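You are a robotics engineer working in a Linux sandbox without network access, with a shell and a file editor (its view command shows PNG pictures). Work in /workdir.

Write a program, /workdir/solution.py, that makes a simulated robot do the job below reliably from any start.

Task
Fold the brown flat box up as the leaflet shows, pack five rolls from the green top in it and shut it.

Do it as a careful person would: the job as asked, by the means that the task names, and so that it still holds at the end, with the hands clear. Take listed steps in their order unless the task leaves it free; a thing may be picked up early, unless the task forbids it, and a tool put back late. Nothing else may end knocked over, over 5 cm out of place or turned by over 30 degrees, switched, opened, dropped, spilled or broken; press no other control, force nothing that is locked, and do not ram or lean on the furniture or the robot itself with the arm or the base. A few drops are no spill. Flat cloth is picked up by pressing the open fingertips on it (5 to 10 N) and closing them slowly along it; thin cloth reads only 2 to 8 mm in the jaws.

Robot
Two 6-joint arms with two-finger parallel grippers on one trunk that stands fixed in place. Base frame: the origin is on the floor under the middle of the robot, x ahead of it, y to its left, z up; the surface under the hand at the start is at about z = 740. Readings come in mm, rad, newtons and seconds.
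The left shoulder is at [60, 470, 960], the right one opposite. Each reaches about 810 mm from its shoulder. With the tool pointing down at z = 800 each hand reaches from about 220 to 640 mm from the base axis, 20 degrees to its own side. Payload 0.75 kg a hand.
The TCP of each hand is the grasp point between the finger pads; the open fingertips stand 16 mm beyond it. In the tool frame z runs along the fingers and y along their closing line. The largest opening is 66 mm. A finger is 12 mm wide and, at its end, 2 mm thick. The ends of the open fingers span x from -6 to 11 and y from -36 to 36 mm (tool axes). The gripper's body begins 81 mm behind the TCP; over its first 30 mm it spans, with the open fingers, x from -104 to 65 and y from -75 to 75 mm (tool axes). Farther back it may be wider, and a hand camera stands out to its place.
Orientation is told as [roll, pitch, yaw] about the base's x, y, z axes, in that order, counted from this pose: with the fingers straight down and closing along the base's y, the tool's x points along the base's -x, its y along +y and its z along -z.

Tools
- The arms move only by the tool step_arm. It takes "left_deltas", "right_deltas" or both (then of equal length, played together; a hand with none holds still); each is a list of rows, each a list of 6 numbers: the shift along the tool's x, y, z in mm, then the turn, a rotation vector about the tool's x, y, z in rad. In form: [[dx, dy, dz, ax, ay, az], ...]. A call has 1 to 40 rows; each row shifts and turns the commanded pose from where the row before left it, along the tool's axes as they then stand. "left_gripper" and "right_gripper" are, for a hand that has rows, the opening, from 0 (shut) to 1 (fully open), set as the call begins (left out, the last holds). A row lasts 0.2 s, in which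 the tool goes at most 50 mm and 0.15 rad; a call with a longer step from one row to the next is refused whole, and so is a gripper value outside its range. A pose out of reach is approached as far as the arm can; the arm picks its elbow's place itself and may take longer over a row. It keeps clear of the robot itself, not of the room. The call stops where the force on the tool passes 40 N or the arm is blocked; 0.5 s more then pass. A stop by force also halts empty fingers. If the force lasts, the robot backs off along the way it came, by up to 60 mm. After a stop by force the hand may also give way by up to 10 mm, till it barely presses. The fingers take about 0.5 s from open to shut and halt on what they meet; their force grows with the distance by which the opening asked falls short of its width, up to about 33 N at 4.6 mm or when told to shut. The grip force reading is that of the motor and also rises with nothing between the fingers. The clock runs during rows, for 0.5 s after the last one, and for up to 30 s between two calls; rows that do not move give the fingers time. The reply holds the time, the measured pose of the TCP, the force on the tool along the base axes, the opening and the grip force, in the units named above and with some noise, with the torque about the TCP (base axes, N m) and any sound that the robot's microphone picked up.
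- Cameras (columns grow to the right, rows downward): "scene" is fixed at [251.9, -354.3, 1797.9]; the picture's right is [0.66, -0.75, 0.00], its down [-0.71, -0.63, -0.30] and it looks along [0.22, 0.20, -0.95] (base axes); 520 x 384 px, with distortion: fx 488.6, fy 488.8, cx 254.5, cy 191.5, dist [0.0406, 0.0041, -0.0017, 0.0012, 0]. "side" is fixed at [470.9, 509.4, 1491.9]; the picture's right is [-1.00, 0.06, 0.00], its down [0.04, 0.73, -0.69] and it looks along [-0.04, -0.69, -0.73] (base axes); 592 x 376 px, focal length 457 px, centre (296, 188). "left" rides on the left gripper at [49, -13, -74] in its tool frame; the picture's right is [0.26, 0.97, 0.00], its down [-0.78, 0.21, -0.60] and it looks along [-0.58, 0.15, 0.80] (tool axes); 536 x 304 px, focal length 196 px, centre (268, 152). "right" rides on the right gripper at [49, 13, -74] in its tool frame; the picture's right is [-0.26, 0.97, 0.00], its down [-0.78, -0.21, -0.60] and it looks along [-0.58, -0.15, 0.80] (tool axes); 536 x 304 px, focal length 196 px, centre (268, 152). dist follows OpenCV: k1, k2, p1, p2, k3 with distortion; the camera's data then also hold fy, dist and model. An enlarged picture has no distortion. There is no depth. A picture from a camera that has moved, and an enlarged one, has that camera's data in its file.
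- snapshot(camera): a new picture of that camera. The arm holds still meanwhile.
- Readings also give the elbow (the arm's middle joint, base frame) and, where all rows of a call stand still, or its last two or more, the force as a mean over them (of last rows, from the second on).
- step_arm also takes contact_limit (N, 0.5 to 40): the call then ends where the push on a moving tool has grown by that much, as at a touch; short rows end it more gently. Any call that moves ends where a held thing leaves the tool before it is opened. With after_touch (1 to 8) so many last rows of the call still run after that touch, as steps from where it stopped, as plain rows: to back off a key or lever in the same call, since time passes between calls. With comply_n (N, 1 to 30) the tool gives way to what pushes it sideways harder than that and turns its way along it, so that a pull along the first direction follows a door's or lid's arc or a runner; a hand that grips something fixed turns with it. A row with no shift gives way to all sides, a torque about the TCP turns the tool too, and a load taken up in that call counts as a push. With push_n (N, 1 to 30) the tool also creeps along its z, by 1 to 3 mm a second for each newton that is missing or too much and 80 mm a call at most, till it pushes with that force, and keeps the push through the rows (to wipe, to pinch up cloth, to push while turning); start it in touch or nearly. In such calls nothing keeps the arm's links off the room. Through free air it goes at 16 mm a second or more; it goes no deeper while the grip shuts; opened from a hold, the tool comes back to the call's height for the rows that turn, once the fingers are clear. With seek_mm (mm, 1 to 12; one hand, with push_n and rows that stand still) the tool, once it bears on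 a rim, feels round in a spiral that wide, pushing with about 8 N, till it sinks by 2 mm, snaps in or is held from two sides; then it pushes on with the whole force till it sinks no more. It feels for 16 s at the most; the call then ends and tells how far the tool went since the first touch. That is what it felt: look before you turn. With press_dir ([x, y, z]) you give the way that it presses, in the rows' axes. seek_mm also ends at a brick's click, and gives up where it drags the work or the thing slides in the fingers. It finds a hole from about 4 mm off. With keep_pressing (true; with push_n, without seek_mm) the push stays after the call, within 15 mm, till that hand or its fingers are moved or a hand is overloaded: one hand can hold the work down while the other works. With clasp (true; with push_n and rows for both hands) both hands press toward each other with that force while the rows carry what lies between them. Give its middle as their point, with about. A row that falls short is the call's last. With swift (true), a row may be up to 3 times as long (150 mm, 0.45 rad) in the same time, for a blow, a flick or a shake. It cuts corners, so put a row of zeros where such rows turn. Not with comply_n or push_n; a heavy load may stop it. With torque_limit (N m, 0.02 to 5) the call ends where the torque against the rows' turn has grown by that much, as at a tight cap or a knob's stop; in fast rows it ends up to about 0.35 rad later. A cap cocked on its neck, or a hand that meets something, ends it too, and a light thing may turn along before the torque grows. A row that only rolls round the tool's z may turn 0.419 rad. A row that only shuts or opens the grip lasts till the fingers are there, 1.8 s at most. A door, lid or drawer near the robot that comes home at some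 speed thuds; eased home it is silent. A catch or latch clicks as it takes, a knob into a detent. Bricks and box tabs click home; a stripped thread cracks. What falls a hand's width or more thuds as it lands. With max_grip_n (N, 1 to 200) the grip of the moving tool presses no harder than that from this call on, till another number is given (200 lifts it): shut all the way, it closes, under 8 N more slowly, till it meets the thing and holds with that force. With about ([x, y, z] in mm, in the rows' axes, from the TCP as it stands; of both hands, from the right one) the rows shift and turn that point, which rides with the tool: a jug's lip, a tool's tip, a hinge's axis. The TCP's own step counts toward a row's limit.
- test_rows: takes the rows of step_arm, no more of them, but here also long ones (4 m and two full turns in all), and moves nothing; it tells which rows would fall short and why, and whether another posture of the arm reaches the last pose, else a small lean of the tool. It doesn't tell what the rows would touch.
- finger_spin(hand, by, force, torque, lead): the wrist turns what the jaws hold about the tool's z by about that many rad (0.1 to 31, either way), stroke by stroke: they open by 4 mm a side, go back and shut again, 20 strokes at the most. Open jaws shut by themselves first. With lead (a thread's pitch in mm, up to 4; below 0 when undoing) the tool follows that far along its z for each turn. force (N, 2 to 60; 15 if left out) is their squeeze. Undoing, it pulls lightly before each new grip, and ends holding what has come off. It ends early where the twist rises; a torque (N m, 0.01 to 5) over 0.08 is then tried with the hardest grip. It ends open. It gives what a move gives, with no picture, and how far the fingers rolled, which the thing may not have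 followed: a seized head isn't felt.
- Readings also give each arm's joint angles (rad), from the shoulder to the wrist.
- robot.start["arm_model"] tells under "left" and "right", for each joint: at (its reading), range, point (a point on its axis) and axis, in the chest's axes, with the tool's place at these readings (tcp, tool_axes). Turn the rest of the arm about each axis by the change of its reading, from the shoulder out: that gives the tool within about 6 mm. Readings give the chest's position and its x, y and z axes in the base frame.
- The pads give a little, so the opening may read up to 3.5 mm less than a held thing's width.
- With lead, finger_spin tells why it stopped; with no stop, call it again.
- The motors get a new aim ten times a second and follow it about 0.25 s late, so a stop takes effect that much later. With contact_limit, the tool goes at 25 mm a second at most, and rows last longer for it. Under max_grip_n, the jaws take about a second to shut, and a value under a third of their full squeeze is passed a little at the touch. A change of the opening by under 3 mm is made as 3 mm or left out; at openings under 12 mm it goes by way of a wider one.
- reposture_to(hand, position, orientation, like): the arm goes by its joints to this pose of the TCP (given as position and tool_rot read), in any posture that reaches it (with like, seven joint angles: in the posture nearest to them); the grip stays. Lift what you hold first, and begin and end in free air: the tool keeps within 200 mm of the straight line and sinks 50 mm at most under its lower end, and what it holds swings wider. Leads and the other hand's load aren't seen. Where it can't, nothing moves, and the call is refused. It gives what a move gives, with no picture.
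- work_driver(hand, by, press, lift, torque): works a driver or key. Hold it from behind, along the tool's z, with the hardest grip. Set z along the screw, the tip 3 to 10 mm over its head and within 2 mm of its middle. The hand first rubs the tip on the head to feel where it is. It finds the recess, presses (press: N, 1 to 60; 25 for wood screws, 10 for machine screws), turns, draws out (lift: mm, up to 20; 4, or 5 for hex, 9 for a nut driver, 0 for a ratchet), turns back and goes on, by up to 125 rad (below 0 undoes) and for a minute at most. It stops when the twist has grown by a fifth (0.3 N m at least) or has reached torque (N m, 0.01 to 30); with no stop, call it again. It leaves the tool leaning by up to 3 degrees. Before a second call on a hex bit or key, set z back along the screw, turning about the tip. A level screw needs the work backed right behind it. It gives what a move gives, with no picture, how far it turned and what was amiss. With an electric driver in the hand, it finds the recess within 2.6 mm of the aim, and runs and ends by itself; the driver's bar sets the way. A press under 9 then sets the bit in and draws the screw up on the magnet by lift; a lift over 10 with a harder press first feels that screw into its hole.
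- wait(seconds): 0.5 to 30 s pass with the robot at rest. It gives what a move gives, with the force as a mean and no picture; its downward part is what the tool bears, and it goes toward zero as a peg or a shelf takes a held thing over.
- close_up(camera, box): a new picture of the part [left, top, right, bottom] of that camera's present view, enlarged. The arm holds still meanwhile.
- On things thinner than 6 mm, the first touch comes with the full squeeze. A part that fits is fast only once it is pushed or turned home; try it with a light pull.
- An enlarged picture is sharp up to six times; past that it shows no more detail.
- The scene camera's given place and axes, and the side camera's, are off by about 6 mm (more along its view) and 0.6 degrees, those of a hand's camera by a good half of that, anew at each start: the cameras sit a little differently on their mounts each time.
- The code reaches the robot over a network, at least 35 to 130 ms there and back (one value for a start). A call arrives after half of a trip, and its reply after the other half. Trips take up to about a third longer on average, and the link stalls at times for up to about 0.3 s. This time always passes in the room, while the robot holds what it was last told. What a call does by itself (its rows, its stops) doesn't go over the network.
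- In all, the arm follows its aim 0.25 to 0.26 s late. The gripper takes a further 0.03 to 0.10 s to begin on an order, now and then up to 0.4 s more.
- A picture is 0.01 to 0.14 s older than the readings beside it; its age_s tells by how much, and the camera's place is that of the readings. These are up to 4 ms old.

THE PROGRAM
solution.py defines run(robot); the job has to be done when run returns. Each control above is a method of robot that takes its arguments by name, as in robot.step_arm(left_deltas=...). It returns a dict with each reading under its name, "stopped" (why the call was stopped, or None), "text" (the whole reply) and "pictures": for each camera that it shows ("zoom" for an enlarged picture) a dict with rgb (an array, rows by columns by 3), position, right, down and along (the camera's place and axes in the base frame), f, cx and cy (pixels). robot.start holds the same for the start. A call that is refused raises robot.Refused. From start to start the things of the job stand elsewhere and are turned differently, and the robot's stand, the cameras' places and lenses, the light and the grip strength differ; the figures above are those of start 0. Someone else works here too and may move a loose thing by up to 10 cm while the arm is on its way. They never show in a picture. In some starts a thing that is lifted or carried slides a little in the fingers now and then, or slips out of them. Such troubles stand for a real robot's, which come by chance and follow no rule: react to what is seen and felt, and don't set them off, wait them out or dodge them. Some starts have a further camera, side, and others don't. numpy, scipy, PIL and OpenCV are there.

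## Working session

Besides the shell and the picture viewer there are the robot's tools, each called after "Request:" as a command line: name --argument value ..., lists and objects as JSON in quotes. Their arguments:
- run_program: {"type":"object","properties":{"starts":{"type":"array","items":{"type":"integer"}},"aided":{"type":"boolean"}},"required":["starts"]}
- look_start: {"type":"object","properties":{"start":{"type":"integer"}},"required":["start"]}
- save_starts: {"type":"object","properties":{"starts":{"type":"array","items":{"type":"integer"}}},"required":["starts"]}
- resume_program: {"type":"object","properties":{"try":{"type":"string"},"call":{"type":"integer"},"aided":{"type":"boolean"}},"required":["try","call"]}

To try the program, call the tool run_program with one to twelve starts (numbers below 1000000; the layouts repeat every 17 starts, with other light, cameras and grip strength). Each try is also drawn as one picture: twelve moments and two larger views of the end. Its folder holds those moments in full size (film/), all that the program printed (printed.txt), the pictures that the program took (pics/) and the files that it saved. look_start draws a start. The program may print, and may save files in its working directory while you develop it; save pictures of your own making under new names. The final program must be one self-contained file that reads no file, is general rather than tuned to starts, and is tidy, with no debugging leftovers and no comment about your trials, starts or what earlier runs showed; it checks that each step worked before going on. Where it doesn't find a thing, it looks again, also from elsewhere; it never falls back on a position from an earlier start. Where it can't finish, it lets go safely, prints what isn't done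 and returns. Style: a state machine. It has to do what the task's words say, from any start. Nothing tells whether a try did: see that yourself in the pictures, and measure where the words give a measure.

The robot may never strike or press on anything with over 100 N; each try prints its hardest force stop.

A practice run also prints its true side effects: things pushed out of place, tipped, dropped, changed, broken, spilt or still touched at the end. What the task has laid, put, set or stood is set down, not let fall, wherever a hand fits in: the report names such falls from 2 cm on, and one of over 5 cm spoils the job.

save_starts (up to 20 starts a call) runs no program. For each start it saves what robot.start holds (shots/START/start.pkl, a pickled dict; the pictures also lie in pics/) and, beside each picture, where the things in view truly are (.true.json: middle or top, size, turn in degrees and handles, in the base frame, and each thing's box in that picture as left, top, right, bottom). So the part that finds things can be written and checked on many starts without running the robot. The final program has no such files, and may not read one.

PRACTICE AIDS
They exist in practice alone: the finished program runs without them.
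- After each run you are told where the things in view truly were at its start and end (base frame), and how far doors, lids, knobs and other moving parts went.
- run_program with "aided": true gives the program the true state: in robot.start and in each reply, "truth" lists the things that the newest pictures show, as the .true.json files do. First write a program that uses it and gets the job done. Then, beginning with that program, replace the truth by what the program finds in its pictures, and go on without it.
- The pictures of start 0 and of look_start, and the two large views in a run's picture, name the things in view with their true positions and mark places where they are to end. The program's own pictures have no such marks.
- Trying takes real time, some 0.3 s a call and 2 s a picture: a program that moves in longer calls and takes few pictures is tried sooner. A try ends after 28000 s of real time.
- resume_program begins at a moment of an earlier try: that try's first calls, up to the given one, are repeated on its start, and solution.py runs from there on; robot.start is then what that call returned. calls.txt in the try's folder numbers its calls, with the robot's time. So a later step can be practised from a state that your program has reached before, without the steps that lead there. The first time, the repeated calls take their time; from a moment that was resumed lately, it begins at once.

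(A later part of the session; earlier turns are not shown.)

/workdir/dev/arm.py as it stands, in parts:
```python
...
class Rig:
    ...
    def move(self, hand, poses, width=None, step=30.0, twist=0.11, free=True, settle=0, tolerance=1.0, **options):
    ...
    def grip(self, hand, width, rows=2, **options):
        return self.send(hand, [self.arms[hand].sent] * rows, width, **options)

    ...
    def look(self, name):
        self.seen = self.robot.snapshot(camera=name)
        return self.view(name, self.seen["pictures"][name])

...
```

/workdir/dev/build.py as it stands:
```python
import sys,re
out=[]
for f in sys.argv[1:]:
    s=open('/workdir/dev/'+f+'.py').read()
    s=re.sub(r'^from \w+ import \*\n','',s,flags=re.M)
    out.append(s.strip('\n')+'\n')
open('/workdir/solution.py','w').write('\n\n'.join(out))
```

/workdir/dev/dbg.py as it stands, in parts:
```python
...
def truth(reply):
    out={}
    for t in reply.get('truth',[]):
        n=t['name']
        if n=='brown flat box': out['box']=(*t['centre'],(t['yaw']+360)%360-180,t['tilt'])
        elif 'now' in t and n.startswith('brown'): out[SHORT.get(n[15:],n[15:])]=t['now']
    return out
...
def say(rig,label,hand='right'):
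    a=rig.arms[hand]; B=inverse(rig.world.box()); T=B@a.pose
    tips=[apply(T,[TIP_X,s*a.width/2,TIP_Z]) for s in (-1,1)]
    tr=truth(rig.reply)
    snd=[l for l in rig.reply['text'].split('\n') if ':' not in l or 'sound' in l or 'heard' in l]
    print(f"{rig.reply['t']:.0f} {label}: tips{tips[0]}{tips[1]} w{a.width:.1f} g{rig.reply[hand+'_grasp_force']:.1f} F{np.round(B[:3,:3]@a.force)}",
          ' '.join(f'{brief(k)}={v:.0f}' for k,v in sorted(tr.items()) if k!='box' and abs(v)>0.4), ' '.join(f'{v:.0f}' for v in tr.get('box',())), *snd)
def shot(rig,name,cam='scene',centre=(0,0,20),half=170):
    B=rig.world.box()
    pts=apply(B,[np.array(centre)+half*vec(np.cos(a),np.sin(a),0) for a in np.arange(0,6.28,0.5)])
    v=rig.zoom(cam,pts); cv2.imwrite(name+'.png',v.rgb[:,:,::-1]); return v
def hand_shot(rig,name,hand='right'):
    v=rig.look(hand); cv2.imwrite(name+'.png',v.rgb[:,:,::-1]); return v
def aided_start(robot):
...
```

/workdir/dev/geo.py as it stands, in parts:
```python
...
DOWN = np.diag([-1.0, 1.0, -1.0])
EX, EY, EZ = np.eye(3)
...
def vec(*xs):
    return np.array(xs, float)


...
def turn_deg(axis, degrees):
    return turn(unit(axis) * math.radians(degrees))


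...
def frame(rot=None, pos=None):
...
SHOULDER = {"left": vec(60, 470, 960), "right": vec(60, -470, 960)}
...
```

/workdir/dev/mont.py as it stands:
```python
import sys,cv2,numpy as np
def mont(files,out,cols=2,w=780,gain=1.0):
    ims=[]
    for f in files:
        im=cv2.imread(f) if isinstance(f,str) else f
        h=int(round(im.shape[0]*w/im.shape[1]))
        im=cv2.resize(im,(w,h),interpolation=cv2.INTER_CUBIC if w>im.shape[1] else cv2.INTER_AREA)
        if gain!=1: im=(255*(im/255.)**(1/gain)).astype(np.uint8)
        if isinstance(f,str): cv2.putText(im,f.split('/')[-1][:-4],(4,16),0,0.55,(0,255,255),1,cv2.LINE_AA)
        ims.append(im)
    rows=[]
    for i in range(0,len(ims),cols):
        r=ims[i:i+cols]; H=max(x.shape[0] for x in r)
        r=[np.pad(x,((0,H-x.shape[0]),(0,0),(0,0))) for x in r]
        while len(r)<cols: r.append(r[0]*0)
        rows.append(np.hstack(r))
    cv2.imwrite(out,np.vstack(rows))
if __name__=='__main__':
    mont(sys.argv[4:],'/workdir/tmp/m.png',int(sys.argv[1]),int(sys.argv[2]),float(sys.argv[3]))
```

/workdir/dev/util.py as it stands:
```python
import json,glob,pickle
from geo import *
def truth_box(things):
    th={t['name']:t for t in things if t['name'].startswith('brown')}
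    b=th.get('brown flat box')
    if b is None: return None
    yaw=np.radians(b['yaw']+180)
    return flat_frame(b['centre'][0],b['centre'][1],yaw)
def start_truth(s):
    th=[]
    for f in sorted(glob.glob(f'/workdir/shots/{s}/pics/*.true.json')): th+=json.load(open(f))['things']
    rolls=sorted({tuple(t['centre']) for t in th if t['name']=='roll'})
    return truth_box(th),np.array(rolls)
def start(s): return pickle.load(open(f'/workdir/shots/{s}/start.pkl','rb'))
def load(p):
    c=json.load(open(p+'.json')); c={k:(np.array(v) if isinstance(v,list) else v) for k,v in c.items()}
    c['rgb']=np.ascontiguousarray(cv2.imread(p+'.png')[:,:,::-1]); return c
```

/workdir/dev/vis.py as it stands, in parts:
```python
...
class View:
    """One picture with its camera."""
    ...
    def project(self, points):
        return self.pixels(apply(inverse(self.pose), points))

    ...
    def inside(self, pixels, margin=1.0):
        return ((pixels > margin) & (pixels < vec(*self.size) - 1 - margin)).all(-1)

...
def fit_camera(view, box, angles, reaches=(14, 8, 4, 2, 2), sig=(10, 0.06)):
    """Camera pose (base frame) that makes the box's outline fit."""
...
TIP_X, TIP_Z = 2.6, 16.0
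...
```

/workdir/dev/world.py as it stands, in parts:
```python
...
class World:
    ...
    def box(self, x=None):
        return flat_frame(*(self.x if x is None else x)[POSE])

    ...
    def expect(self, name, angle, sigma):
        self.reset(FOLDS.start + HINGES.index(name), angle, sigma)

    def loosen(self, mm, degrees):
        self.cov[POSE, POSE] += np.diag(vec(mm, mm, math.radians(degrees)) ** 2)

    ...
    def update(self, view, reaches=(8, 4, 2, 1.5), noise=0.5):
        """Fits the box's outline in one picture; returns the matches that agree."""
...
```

Request:
run_program --starts '[14]' --aided true

```text
start 14: the program ran to its end; ended at 44 s after 40 calls; force stops 0; side effects: none; picture: runs/006_start14/film.png
truly, at the start (base frame, mm): brown flat box middle [433.0, -153.0, 741.0], turned 178.0 degrees; roll middle [395.0, 122.0, 750.0], turned -10.0 degrees; brown flat box inside top [433.0, -155.0, 743.0], turned 178.0 degrees; roll middle [313.0, 135.0, 750.0], turned -79.0 degrees; roll middle [551.0, 142.0, 750.0], turned 119.0 degrees; roll middle [476.0, 227.0, 750.0], turned 94.0 degrees; roll middle [361.0, 245.0, 750.0], turned -70.0 degrees; brown flat box right front ear middle [305.0, -40.0, 741.0], turned to -0.0 degrees (shut 90.0, open 0.0); brown flat box front wall middle [438.0, -45.0, 741.0], turned to -0.0 degrees (shut 90.0, open 0.0); brown flat box right side middle [300.0, -148.0, 741.0], turned to 0.0 degrees (shut 90.0, open 0.0); brown flat box wall top middle [439.0, -15.0, 741.0], turned to -0.0 degrees (shut 90.0, open 0.0); brown flat box inner wall middle [440.0, 14.0, 741.0], turned to -0.0 degrees (shut 90.0, open 0.0); brown flat box right back ear middle [296.0, -255.0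, 741.0], turned to 0.0 degrees (shut 90.0, open 0.0); brown flat box back wall middle [429.0, -261.0, 741.0], turned to -0.0 degrees (shut 90.0, open 0.0); brown flat box left front ear middle [570.0, -51.0, 741.0], turned to -0.0 degrees (shut 90.0, open 0.0); brown flat box left side middle [566.0, -158.0, 741.0], turned to 0.0 degrees (shut 90.0, open 0.0)
truly, at the end (base frame, mm): brown flat box middle [441.0, -149.0, 741.0], turned 178.0 degrees; roll middle [395.0, 122.0, 750.0], turned -10.0 degrees; brown flat box inside top [441.0, -151.0, 743.0], turned 178.0 degrees; roll middle [313.0, 135.0, 750.0], turned -79.0 degrees; roll middle [551.0, 142.0, 750.0], turned 119.0 degrees; roll middle [476.0, 227.0, 750.0], turned 94.0 degrees; roll middle [361.0, 245.0, 750.0], turned -70.0 degrees; brown flat box right side middle [308.0, -144.0, 743.0], turned to 2.5 degrees (shut 90.0, open 0.0); brown flat box right back ear middle [303.0, -251.0, 743.0], turned to 0.4 degrees (shut 90.0, open 0.0); brown flat box right front ear middle [312.0, -36.0, 743.0], turned to 0.1 degrees (shut 90.0, open 0.0); brown flat box back wall middle [436.0, -257.0, 742.0], turned to 0.0 degrees (shut 90.0, open 0.0); brown flat box front wall middle [445.0, -41.0, 742.0], turned to 0.2 degrees (shut 90.0, open 0.0); brown flat box wall top middle [446.0, -11.0, 742.0], turned to -0.0 degrees (shut 90.0, open 0.0); brown flat box inner wall middle [447.0, 18.0, 742.0], turned to -0.0 degrees (shut 90.0, open 0.0); brown flat box right lid wing middle [310.0, -359.0, 742.0], turned to 0.0 degrees (shut 90.0, open 0.0); brown flat box lid middle [432.0, -360.0, 741.0], turned to -0.0 degrees (shut 90.0, open 0.0)
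truly, parts that move: brown flat box right front ear turns from 90 (shut) to 0 (open) degrees: -0 at the start, -0 to 0.1 on the way, 0.1 at the end; brown flat box front wall turns from 90 (shut) to 0 (open) degrees: -0 at the start, -0 to 0.2 on the way, 0.2 at the end; brown flat box right side turns from 90 (shut) to 0 (open) degrees: 0 at the start, 0 to 15.9 on the way, 2.5 at the end; brown flat box wall top turns from 90 (shut) to 0 (open) degrees: -0 at the start, -0 to -0 on the way, -0 at the end; brown flat box inner wall turns from 90 (shut) to 0 (open) degrees: -0 at the start, -0 to -0 on the way, -0 at the end; brown flat box right back ear turns from 90 (shut) to 0 (open) degrees: 0 at the start, 0 to 0.4 on the way, 0.4 at the end; brown flat box back wall turns from 90 (shut) to 0 (open) degrees: -0 at the start, -0 to 0.1 on the way, 0 at the end; brown flat box left front ear turns from 90 (shut) to 0 (open) degrees: -0 at the start, -0 to -0 on the way, -0 at the end
00374143)
90 [ 1.1  0.9 -0.9 -3.3  1.  -0.5] [ 433.  -153.5   -0. ] (np.float64(1.7593233728197257), 0.483391270898391)
129 [ 1.1  0.9 -0.8 -3.3  1.  -0.3] [ 432.6 -153.7   -0. ] (np.float64(1.8941437001668693), 0.2773639305629034)
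15 hover: tips[-96.5   0.5  25.6][-162.5    1.    23.5] w66.1 g0.1 F[-0.  1. -6.]  433 -153 741 -2 0
(np.float64(1.059675422653083), 0.4033145207793213)
113 [ 0.9 -0.1  0.8 -0.   0.   0. ]
18 hover: tips[-96.2   0.4   8.4][-162.3    0.5    6. ] w66.1 g0.1 F[0. 1. 3.]  433 -153 741 -2 0
(np.float64(0.8715918342601111), 0.3179063107096892)
18 z5: tips[-96.1  -0.1   6.2][-162.2    0.1    3.9] w66.1 g0.1 F[1. 2. 4.]  433 -153 741 -2 0
19 z3: tips[-96.3  -0.1   3.5][-162.3   -0.1    1.3] w66.1 g0.0 F[1. 0. 4.]  433 -153 741 -2 0
20 z1: tips[-96.4  -0.5   1.7][-162.2   -0.3   -0.5] w65.8 g0.2 F[-2. -2.  7.]  433 -153 741 -2 0
20 z-1: tips[-96.3  -0.4   1.6][-162.1   -0.2   -0.6] w65.8 g0.0 F[-2. -2.  9.]  433 -153 741 -2 0
21 z-3: tips[-96.1  -0.3   1.6][-161.9   -0.1   -0.8] w65.8 g0.1 F[-8. -7. 13.]  433 -153 741 -2 0
22 z-5: tips[-96.   -0.2   1.5][-161.4    0.1   -0.9] w65.5 g0.0 F[ -8. -10.  18.]  434 -153 741 -2 0
29 grip: tips[-95.6   0.7   1.5][-159.2    1.1   -1.1] w63.7 g4.1 F[-5. -7. 19.]  434 -152 741 -2 0
30 t1: tips[-94.3   2.7   1.5][-157.6    3.     1.9] w63.3 g2.8 F[ -9. -10.  12.] NS=3 436 -150 741 -2 0
32 t4: tips[-95.3   3.2   1.6][-156.4    3.3    5.4] w61.2 g6.1 F[-9. -9. 13.] NS=7 436 -150 741 -2 0
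33 t8: tips[-95.1   3.4   1.5][-155.5    3.5    9.3] w60.9 g5.7 F[-10. -10.  12.] NS=11 437 -150 741 -3 0
34 t12: tips[-95.3   3.4   1.8][-154.6    3.4   13.7] w60.5 g5.0 F[-10.  -9.  11.] NS=16 437 -150 741 -3 0
36 t16: tips[-98.3   3.1   1.9][-145.8    2.9   15.2] w49.3 g0.2 F[-1. -2.  8.] NS=2 434 -150 741 -2 0
38 t20: tips[-98.    3.2   1.6][-143.1    3.3   17.8] w47.9 g0.0 F[-13.  -9.  13.] NS=2 434 -150 741 -2 0
39 t25: tips[-97.6   2.9   2. ][-141.4    2.8   22.4] w48.3 g0.0 F[-12.  -9.  12.] NS=2 434 -150 741 -2 0
41 t30: tips[-97.6   2.9   1.9][-139.1    2.7   25.8] w47.9 g0.0 F[-12.  -9.  12.] NS=2 434 -149 741 -2 0
42 open: tips[-91.2   5.4   1.6][-146.5    5.2   33.9] w64.0 g0.0 F[-12.  -7.  17.] NS=2 440 -148 741 -3 0
44 up: tips[-98.6  -1.   60.2][-156.    -0.9   93.1] w66.1 g0.1 F[ 9.  7. -6.] NS=2 441 -149 741 -2 0
{'box': (441.0, -149.0, 741.0, -2.0, 0), 'near side': 2.5, 'near back ear': 0.4, 'near front ear': 0.1, 'back': 0.0, 'front': 0.2, 'rim': -0.0, 'inner': -0.0, 'near wing': 0.0, 'lid': -0.0}
```

```bash
cd /workdir/runs/006_start14; python3 /workdir/dev/mont.py 3 520 1.3 a1.png a2.png a3_8.png a4_8.png a4_20.png a5.png; cat calls.txt | tr '\n' ';'
```

```text
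1 2.2 s step_arm;2 5.4 s step_arm;3 5.5 s snapshot;4 8.1 s step_arm;5 8.2 s snapshot;6 11.2 s step_arm;7 11.2 s snapshot;8 12.7 s step_arm;9 13.4 s step_arm;10 14.4 s step_arm;11 15.2 s step_arm;12 15.2 s snapshot;13 16.6 s step_arm;14 17.5 s step_arm;15 18.2 s step_arm;16 19.0 s step_arm;17 19.8 s step_arm;18 20.5 s step_arm;19 21.3 s step_arm;20 22.0 s step_arm;21 22.1 s snapshot;22 28.6 s step_arm;23 28.7 s snapshot;24 29.8 s step_arm;25 31.5 s step_arm;26 32.9 s step_arm;27 32.9 s snapshot;28 33.0 s close_up;29 34.3 s step_arm;30 36.2 s step_arm;31 37.6 s step_arm;32 37.6 s snapshot;33 37.7 s close_up;34 39.2 s step_arm;35 40.8 s step_arm;36 40.8 s snapshot;37 40.9 s close_up;38 42.3 s step_arm;39 44.2 s step_arm;40 44.3 s close_up;
```

View /workdir/tmp/m.png

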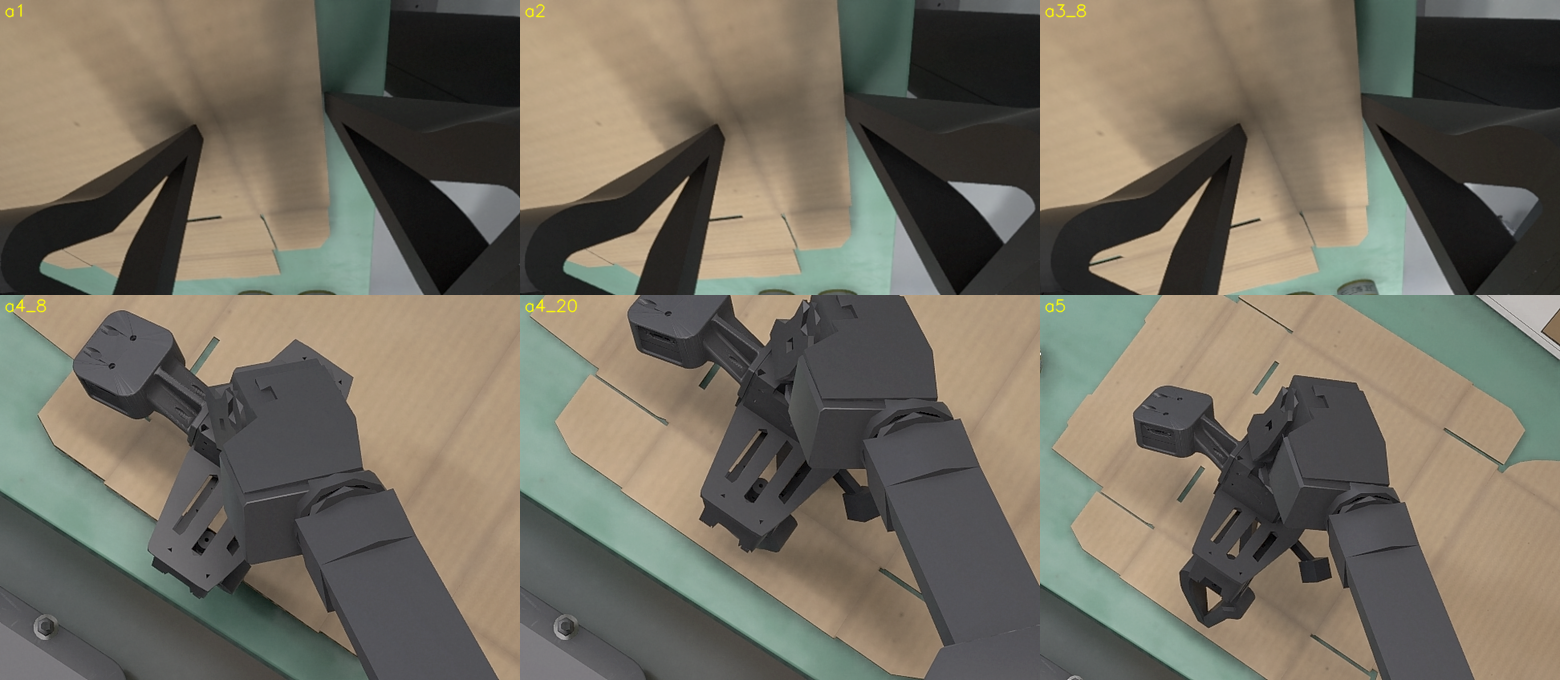

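```bash
cd /workdir/dev; cat > e3.py <<'EOF'
from dbg import *
def run(robot):
    rig=aided_start(robot); W=rig.world; A=rig.arms['right']; h='right'
    B=W.box()
    def at(inner,tilt,w,s=-1):
        R=turn_deg(EY,tilt)@turn_deg(EZ,90)@DOWN
        return B@frame(R,np.array(inner)-R@vec(TIP_X,s*w/2,TIP_Z))
    for s,u,g,tmax in ((-1,-96,10,45),(1,96,16,45)):
        t0=s*1.8
        rig.move(h,at((u,0,60),t0,66,s),66,max_grip_n=200)
        rig.move(h,at((u,0,25),t0,66,s),settle=3)
        W.loosen(5,1);W.update(rig.look(h)); B=W.box()
        rig.move(h,at((u,0,8),t0,66,s),step=5,settle=4); say(rig,'hover')
        rig.move(h,at((u,0,-6),t0,66,s),step=3,free=False); say(rig,f'down')
        rig.grip(h,30,rows=1,max_grip_n=g); say(rig,'grip')
        for t in range(5,tmax+1,5):
            rig.move(h,at((u,0,-6),-s*t,A.width,s),twist=0.04,step=5,free=False); say(rig,f't{t}')
        hand_shot(rig,f'a{s}'); shot(rig,f'b{s}')
        rig.grip(h,66,rows=3,max_grip_n=200); say(rig,'open')
        rig.move(h,at((u,0,70),-s*tmax,66,s),step=10); say(rig,'up'); shot(rig,f'c{s}')
        for k in range(3): rig.reply=robot.wait(seconds=10); say(rig,'wait')
        W.expect('near side' if s<0 else 'far side',truth(rig.reply)['near side' if s<0 else 'far side'],2)
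EOF
python3 build.py geo vis rob0 world arm dbg e3
```

```text
(no output)
```

Request:
run_program --starts '[14]' --aided true

```text
start 14: the program ran to its end; ended at 133 s after 65 calls; force stops 1, the hardest at 41 N; side effects: none; picture: runs/007_start14/film.png
truly, at the start (base frame, mm): brown flat box middle [433.0, -153.0, 741.0], turned 178.0 degrees; roll middle [395.0, 122.0, 750.0], turned -10.0 degrees; brown flat box inside top [433.0, -155.0, 743.0], turned 178.0 degrees; roll middle [313.0, 135.0, 750.0], turned -79.0 degrees; roll middle [551.0, 142.0, 750.0], turned 119.0 degrees; roll middle [476.0, 227.0, 750.0], turned 94.0 degrees; roll middle [361.0, 245.0, 750.0], turned -70.0 degrees; brown flat box right front ear middle [305.0, -40.0, 741.0], turned to -0.0 degrees (shut 90.0, open 0.0); brown flat box front wall middle [438.0, -45.0, 741.0], turned to -0.0 degrees (shut 90.0, open 0.0); brown flat box right side middle [300.0, -148.0, 741.0], turned to 0.0 degrees (shut 90.0, open 0.0); brown flat box wall top middle [439.0, -15.0, 741.0], turned to -0.0 degrees (shut 90.0, open 0.0); brown flat box inner wall middle [440.0, 14.0, 741.0], turned to -0.0 degrees (shut 90.0, open 0.0); brown flat box right back ear middle [296.0, -255.0, 741.0], turned to 0.0 degrees (shut 90.0, open 0.0); brown flat box back wall middle [429.0, -261.0, 741.0], turned to -0.0 degrees (shut 90.0, open 0.0); brown flat box left front ear middle [570.0, -51.0, 741.0], turned to -0.0 degrees (shut 90.0, open 0.0); brown flat box left side middle [566.0, -158.0, 741.0], turned to 0.0 degrees (shut 90.0, open 0.0)
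truly, at the end (base frame, mm): brown flat box middle [516.0, -150.0, 742.0], turned 171.0 degrees; roll middle [395.0, 122.0, 750.0], turned -10.0 degrees; brown flat box inside top [515.0, -152.0, 743.0], turned 171.0 degrees; roll middle [313.0, 135.0, 750.0], turned -79.0 degrees; roll middle [551.0, 142.0, 750.0], turned 119.0 degrees; roll middle [476.0, 227.0, 750.0], turned 94.0 degrees; roll middle [361.0, 245.0, 750.0], turned -70.0 degrees; brown flat box left side middle [647.0, -171.0, 742.0], turned to 1.1 degrees (shut 90.0, open 0.0); brown flat box front wall middle [532.0, -43.0, 742.0], turned to -0.0 degrees (shut 90.0, open 0.0); brown flat box back wall middle [499.0, -257.0, 742.0], turned to 0.2 degrees (shut 90.0, open 0.0); brown flat box wall top middle [537.0, -14.0, 742.0], turned to -0.1 degrees (shut 90.0, open 0.0); brown flat box left front ear middle [664.0, -64.0, 742.0], turned to 0.1 degrees (shut 90.0, open 0.0); brown flat box left back ear middle [631.0, -277.0, 742.0], turned to 0.6 degrees (shut 90.0, open 0.0); brown flat box right side middle [386.0, -130.0, 751.0], turned to 21.7 degrees (shut 90.0, open 0.0); brown flat box inner wall middle [541.0, 15.0, 742.0], turned to -0.0 degrees (shut 90.0, open 0.0); brown flat box right front ear middle [403.0, -24.0, 752.0], turned to 0.9 degrees (shut 90.0, open 0.0)
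truly, parts that move: brown flat box right front ear turns from 90 (shut) to 0 (open) degrees: -0 at the start, -0 to 1.3 on the way, 0.9 at the end; brown flat box front wall turns from 90 (shut) to 0 (open) degrees: -0 at the start, -0 to 1.2 on the way, -0 at the end; brown flat box right side turns from 90 (shut) to 0 (open) degrees: 0 at the start, 0 to 45.4 on the way, 21.7 at the end; brown flat box wall top turns from 90 (shut) to 0 (open) degrees: -0 at the start, -0.1 to -0 on the way, -0.1 at the end; brown flat box inner wall turns from 90 (shut) to 0 (open) degrees: -0 at the start, -0 to -0 on the way, -0 at the end; brown flat box right back ear turns from 90 (shut) to 0 (open) degrees: 0 at the start, 0 to 0.2 on the way, 0.2 at the end; brown flat box back wall turns from 90 (shut) to 0 (open) degrees: -0 at the start, -2.7 to 15.3 on the way, 0.2 at the end; brown flat box left front ear turns from 90 (shut) to 0 (open) degrees: -0 at the start, -0 to 0.1 on the way, 0.1 at the end
 113.5] w56.3 g0.3 F[12. 10. -6.] back=-3 NS=8 434 -156 819 -3 3
52 wait: tips[-100.6   -1.7   73.4][-140.2   -1.9  113.5] w56.3 g0.5 F[12. 10. -6.] back=-3 NS=8 433 -156 823 -3 4
62 wait: tips[-100.6   -1.7   73.4][-140.2   -1.9  113.5] w56.3 g0.6 F[12. 10. -6.] back=-3 NS=8 433 -155 825 -3 5
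73 wait: tips[-100.6   -1.7   73.4][-140.2   -1.9  113.5] w56.3 g0.1 F[12. 10. -6.] back=-3 NS=8 433 -155 827 -3 5
83 hover: tips[161.8   0.3   5.3][96.1 -0.1  7.4] w65.8 g0.1 F[-20. -13.   7.] back=13 NFE=0 NS=43 NW=7 669 -162 819 -3 45
85 down: tips[167.    3.3   3.4][101.5   3.1   4.2] w65.5 g0.1 F[ 4.  1. 15.] back=15 NFE=0 NS=45 NW=8 673 -161 818 -3 45
86 grip: tips[150.3   4.3   1.6][119.5   4.3   1.9] w30.8 g0.4 F[ 1. -0. 10.] back=11 front=1 NFE=1 NS=42 NW=6 665 -161 815 -4 43
88 t5: tips[131.9   2.5   7.8][101.3   2.4   4.7] w30.8 g0.1 F[19. 13. -2.] back=5 front=1 NFE=1 NS=32 NW=3 652 -166 815 -7 38
89 t10: tips[130.2   2.3  10.7][100.3   2.3   5. ] w30.4 g0.1 F[16. 10. -2.] back=5 front=1 NFE=1 NS=27 NW=3 651 -168 817 -8 38
90 t15: tips[129.    2.2  13.4][99.8  2.2  5.1] w30.4 g0.1 F[15. 10. -2.] back=5 front=1 NFE=1 NS=24 NW=3 651 -169 819 -8 37
91 t20: tips[128.2   2.5  15.9][99.7  2.6  5.2] w30.4 g0.1 F[12.  9. -1.] back=5 front=1 NFE=1 NS=24 NW=3 651 -169 819 -8 37
93 t25: tips[127.    2.6  18.8][99.6  2.8  5.6] w30.4 g0.0 F[12.  9. -2.] back=5 front=1 NFE=1 NS=24 NW=3 651 -169 819 -8 37
94 t30: tips[125.2   2.7  21.1][99.3  2.7  5.7] w30.1 g0.1 F[13.  8. -3.] back=5 front=1 NFE=1 NS=24 NW=3 651 -169 819 -8 37
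95 t35: tips[123.6   3.   23.2][99.   3.   5.8] w30.1 g0.1 F[11.  8. -3.] back=5 front=1 NFE=1 NS=24 NW=3 651 -169 819 -8 37
96 t40: tips[122.    3.   25.3][98.8  3.   5.6] w30.4 g0.2 F[ 9.  7. -3.] back=5 front=1 NFE=1 NS=24 NW=3 651 -169 819 -8 37
97 t45: tips[119.6   3.7  27.1][98.5  3.8  5.6] w30.1 g0.0 F[ 0. -1.  9.] back=5 front=1 NFE=1 NS=24 NW=3 651 -168 819 -8 37
99 open: tips[137.2   3.2  49.7][93.5  3.3  2.9] w64.0 g0.0 F[ 2. -3. 13.] back=10 NFE=1 NS=34 NW=4 648 -172 811 -9 38
101 up: tips[144.7   2.7 122.4][98.1  2.9 75.5] w66.1 g0.0 F[-0. -0. -7.] FBE=1 FS=1 NFE=1 NS=22 516 -150 742 -9 0
112 wait: tips[144.7   2.7 122.4][98.1  2.9 75.5] w66.1 g0.1 F[-0. -0. -7.] FBE=1 FS=1 NFE=1 NS=22 516 -150 742 -9 0
122 wait: tips[144.7   2.7 122.4][98.1  2.9 75.5] w66.1 g0.1 F[-0. -0. -7.] FBE=1 FS=1 NFE=1 NS=22 516 -150 742 -9 0
133 wait: tips[144.7   2.7 122.4][98.1  2.9 75.5] w66.1 g0.0 F[-0. -0. -7.] FBE=1 FS=1 NFE=1 NS=22 516 -150 742 -9 0
```

```bash
cd /workdir; cat > last.sh <<'EOF'
#!/bin/bash
ls -d /workdir/runs/* | sort | tail -${1:-1}
EOF
chmod +x last.sh; head -22 $(./last.sh)/printed.txt
```

```text
scene 277
right 253
175 [ 1.1  0.9 -0.8 -3.3  0.9 -0.4] [ 432.8 -153.5   -0. ] (np.float64(2.4652305518295927), 0.3943230734281839)
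90 [ 1.1  0.9 -0.9 -3.3  1.  -0.5] [ 433.  -153.5   -0. ] (np.float64(1.60033429641178), 0.3592513280233933)
117 [ 1.1  0.8 -0.8 -3.4  1.  -0.3] [ 432.7 -153.7   -0. ] (np.float64(1.0924059039301965), 0.321342001445802)
19 hover: tips[-96.2  -0.8   8.6][-162.3   -0.6    6.6] w66.1 g0.1 F[ 0.  1. -8.]  433 -153 741 -2 0
21 down: tips[-92.6   1.7   1.7][-158.4    1.9   -0.9] w65.8 g0.1 F[ -8. -13.  18.]  434 -152 741 -2 0
26 grip: tips[-92.9   3.2   1.8][-157.3    3.2   -0.8] w64.4 g7.8 F[-5. -9. 19.]  435 -151 741 -3 0
27 t5: tips[-92.6   3.6   1.9][-156.4    3.6    6.7] w64.0 g8.7 F[ -8. -10.  13.] NS=8 436 -151 741 -3 0
28 t10: tips[-92.7   3.6   1.8][-155.1    3.7   12.1] w63.3 g7.5 F[ -9. -10.  14.] NS=14 436 -151 741 -3 0
30 t15: tips[-92.6   3.6   1.9][-153.6    3.7   17.5] w63.0 g8.1 F[-10. -10.  15.] NS=20 436 -151 741 -3 0
32 t20: tips[-98.8   4.4   2. ][-145.9    4.2   18.8] w50.0 g0.2 F[-2. -1. 10.] NS=8 436 -150 741 -3 0
33 t25: tips[-104.6    3.6    2.3][-131.2    3.4   14.7] w29.4 g0.0 F[-8. -8.  8.] NS=8 432 -150 741 -2 0
34 t30: tips[-98.9   5.4   1.8][-123.3    5.3   16. ] w28.3 g0.1 F[-14.  -9.  14.] NS=8 437 -149 741 -3 0
36 t35: tips[-97.9   5.8   1.8][-121.1    5.7   18.1] w28.3 g0.1 F[-14.  -9.  14.] NS=8 438 -148 741 -3 0
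37 t40: tips[-97.7   5.8   2.2][-119.4    5.6   20.5] w28.3 g0.1 F[-13.  -8.  14.] NS=8 438 -148 741 -3 0
38 t45: tips[-97.7   5.9   2. ][-117.8    5.7   21.9] w28.3 g0.1 F[-14.  -9.  15.] NS=8 438 -148 741 -3 0
STOPPED stopped in row 1 (right hand): the force on the tool passed its limit at 41 N (the readings are from after the stop); the commanded pose is now the measured one
39 open: tips[-89.2   8.6   1.9][-128.1    8.3   42.1] w56.0 g0.1 F[2. 2. 0.] front=1 NS=8 446 -147 742 -4 0
41 up: tips[-100.6   -1.7   73.4][-140.2   -1.9  113.5] w56.3 g0.3 F[12. 10. -6.] back=-3 NS=8 434 -156 819 -3 3
52 wait: tips[-100.6   -1.7   73.4][-140.2   -1.9  113.5] w56.3 g0.5 F[12. 10. -6.] back=-3 NS=8 433 -156 823 -3 4
62 wait: tips[-100.6   -1.7   73.4][-140.2   -1.9  113.5] w56.3 g0.6 F[12. 10. -6.] back=-3 NS=8 433 -155 825 -3 5
```

```bash
cd /workdir/dev; cat > top.py <<'EOF'
from util import *; from rob0 import *; from mont import mont
ims=[]
for s in range(17):
    d=start(s);B,rolls=start_truth(s)
    acc=None
    for cam in ('side','scene'):
        v=View(d['pictures'][cam]); f=fit_camera(v,B,{},reaches=(20,12,8,4,2,2),sig=(6,0.012))
        if f: v.pose=f[0]
        k=3.6
        y,x=np.meshgrid(np.arange(450,-950,-k),np.arange(950,50,-k))
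        uv=v.project(np.stack([x,y,x*0+740],-1)).astype(np.float32)
        im=cv2.remap(v.rgb[:,:,::-1].copy(),uv[...,0],uv[...,1],cv2.INTER_LINEAR); m=v.inside(uv)
        if acc is None: acc=im
        acc[m]=im[m]
    P=lambda X,Y:(int((450-Y)/k),int((950-X)/k))
    for h in SHOULDER: cv2.circle(acc,P(*SHOULDER[h][:2]),int(560/k),(0,255,255),1)
    for X in (200,400,600,800): cv2.line(acc,P(X,450),P(X,-950),(255,0,0),1) if X in(200,600) else None
    for Y in (0,-400,-800): cv2.line(acc,P(950,Y),P(0,Y),(255,0,0),1)
    cv2.putText(acc,str(s),(5,20),0,0.7,(0,0,255),2)
    ims.append(acc)
mont(ims,'../tmp/m.png',4,389)
EOF
python3 top.py
```

```text
(no output)
```

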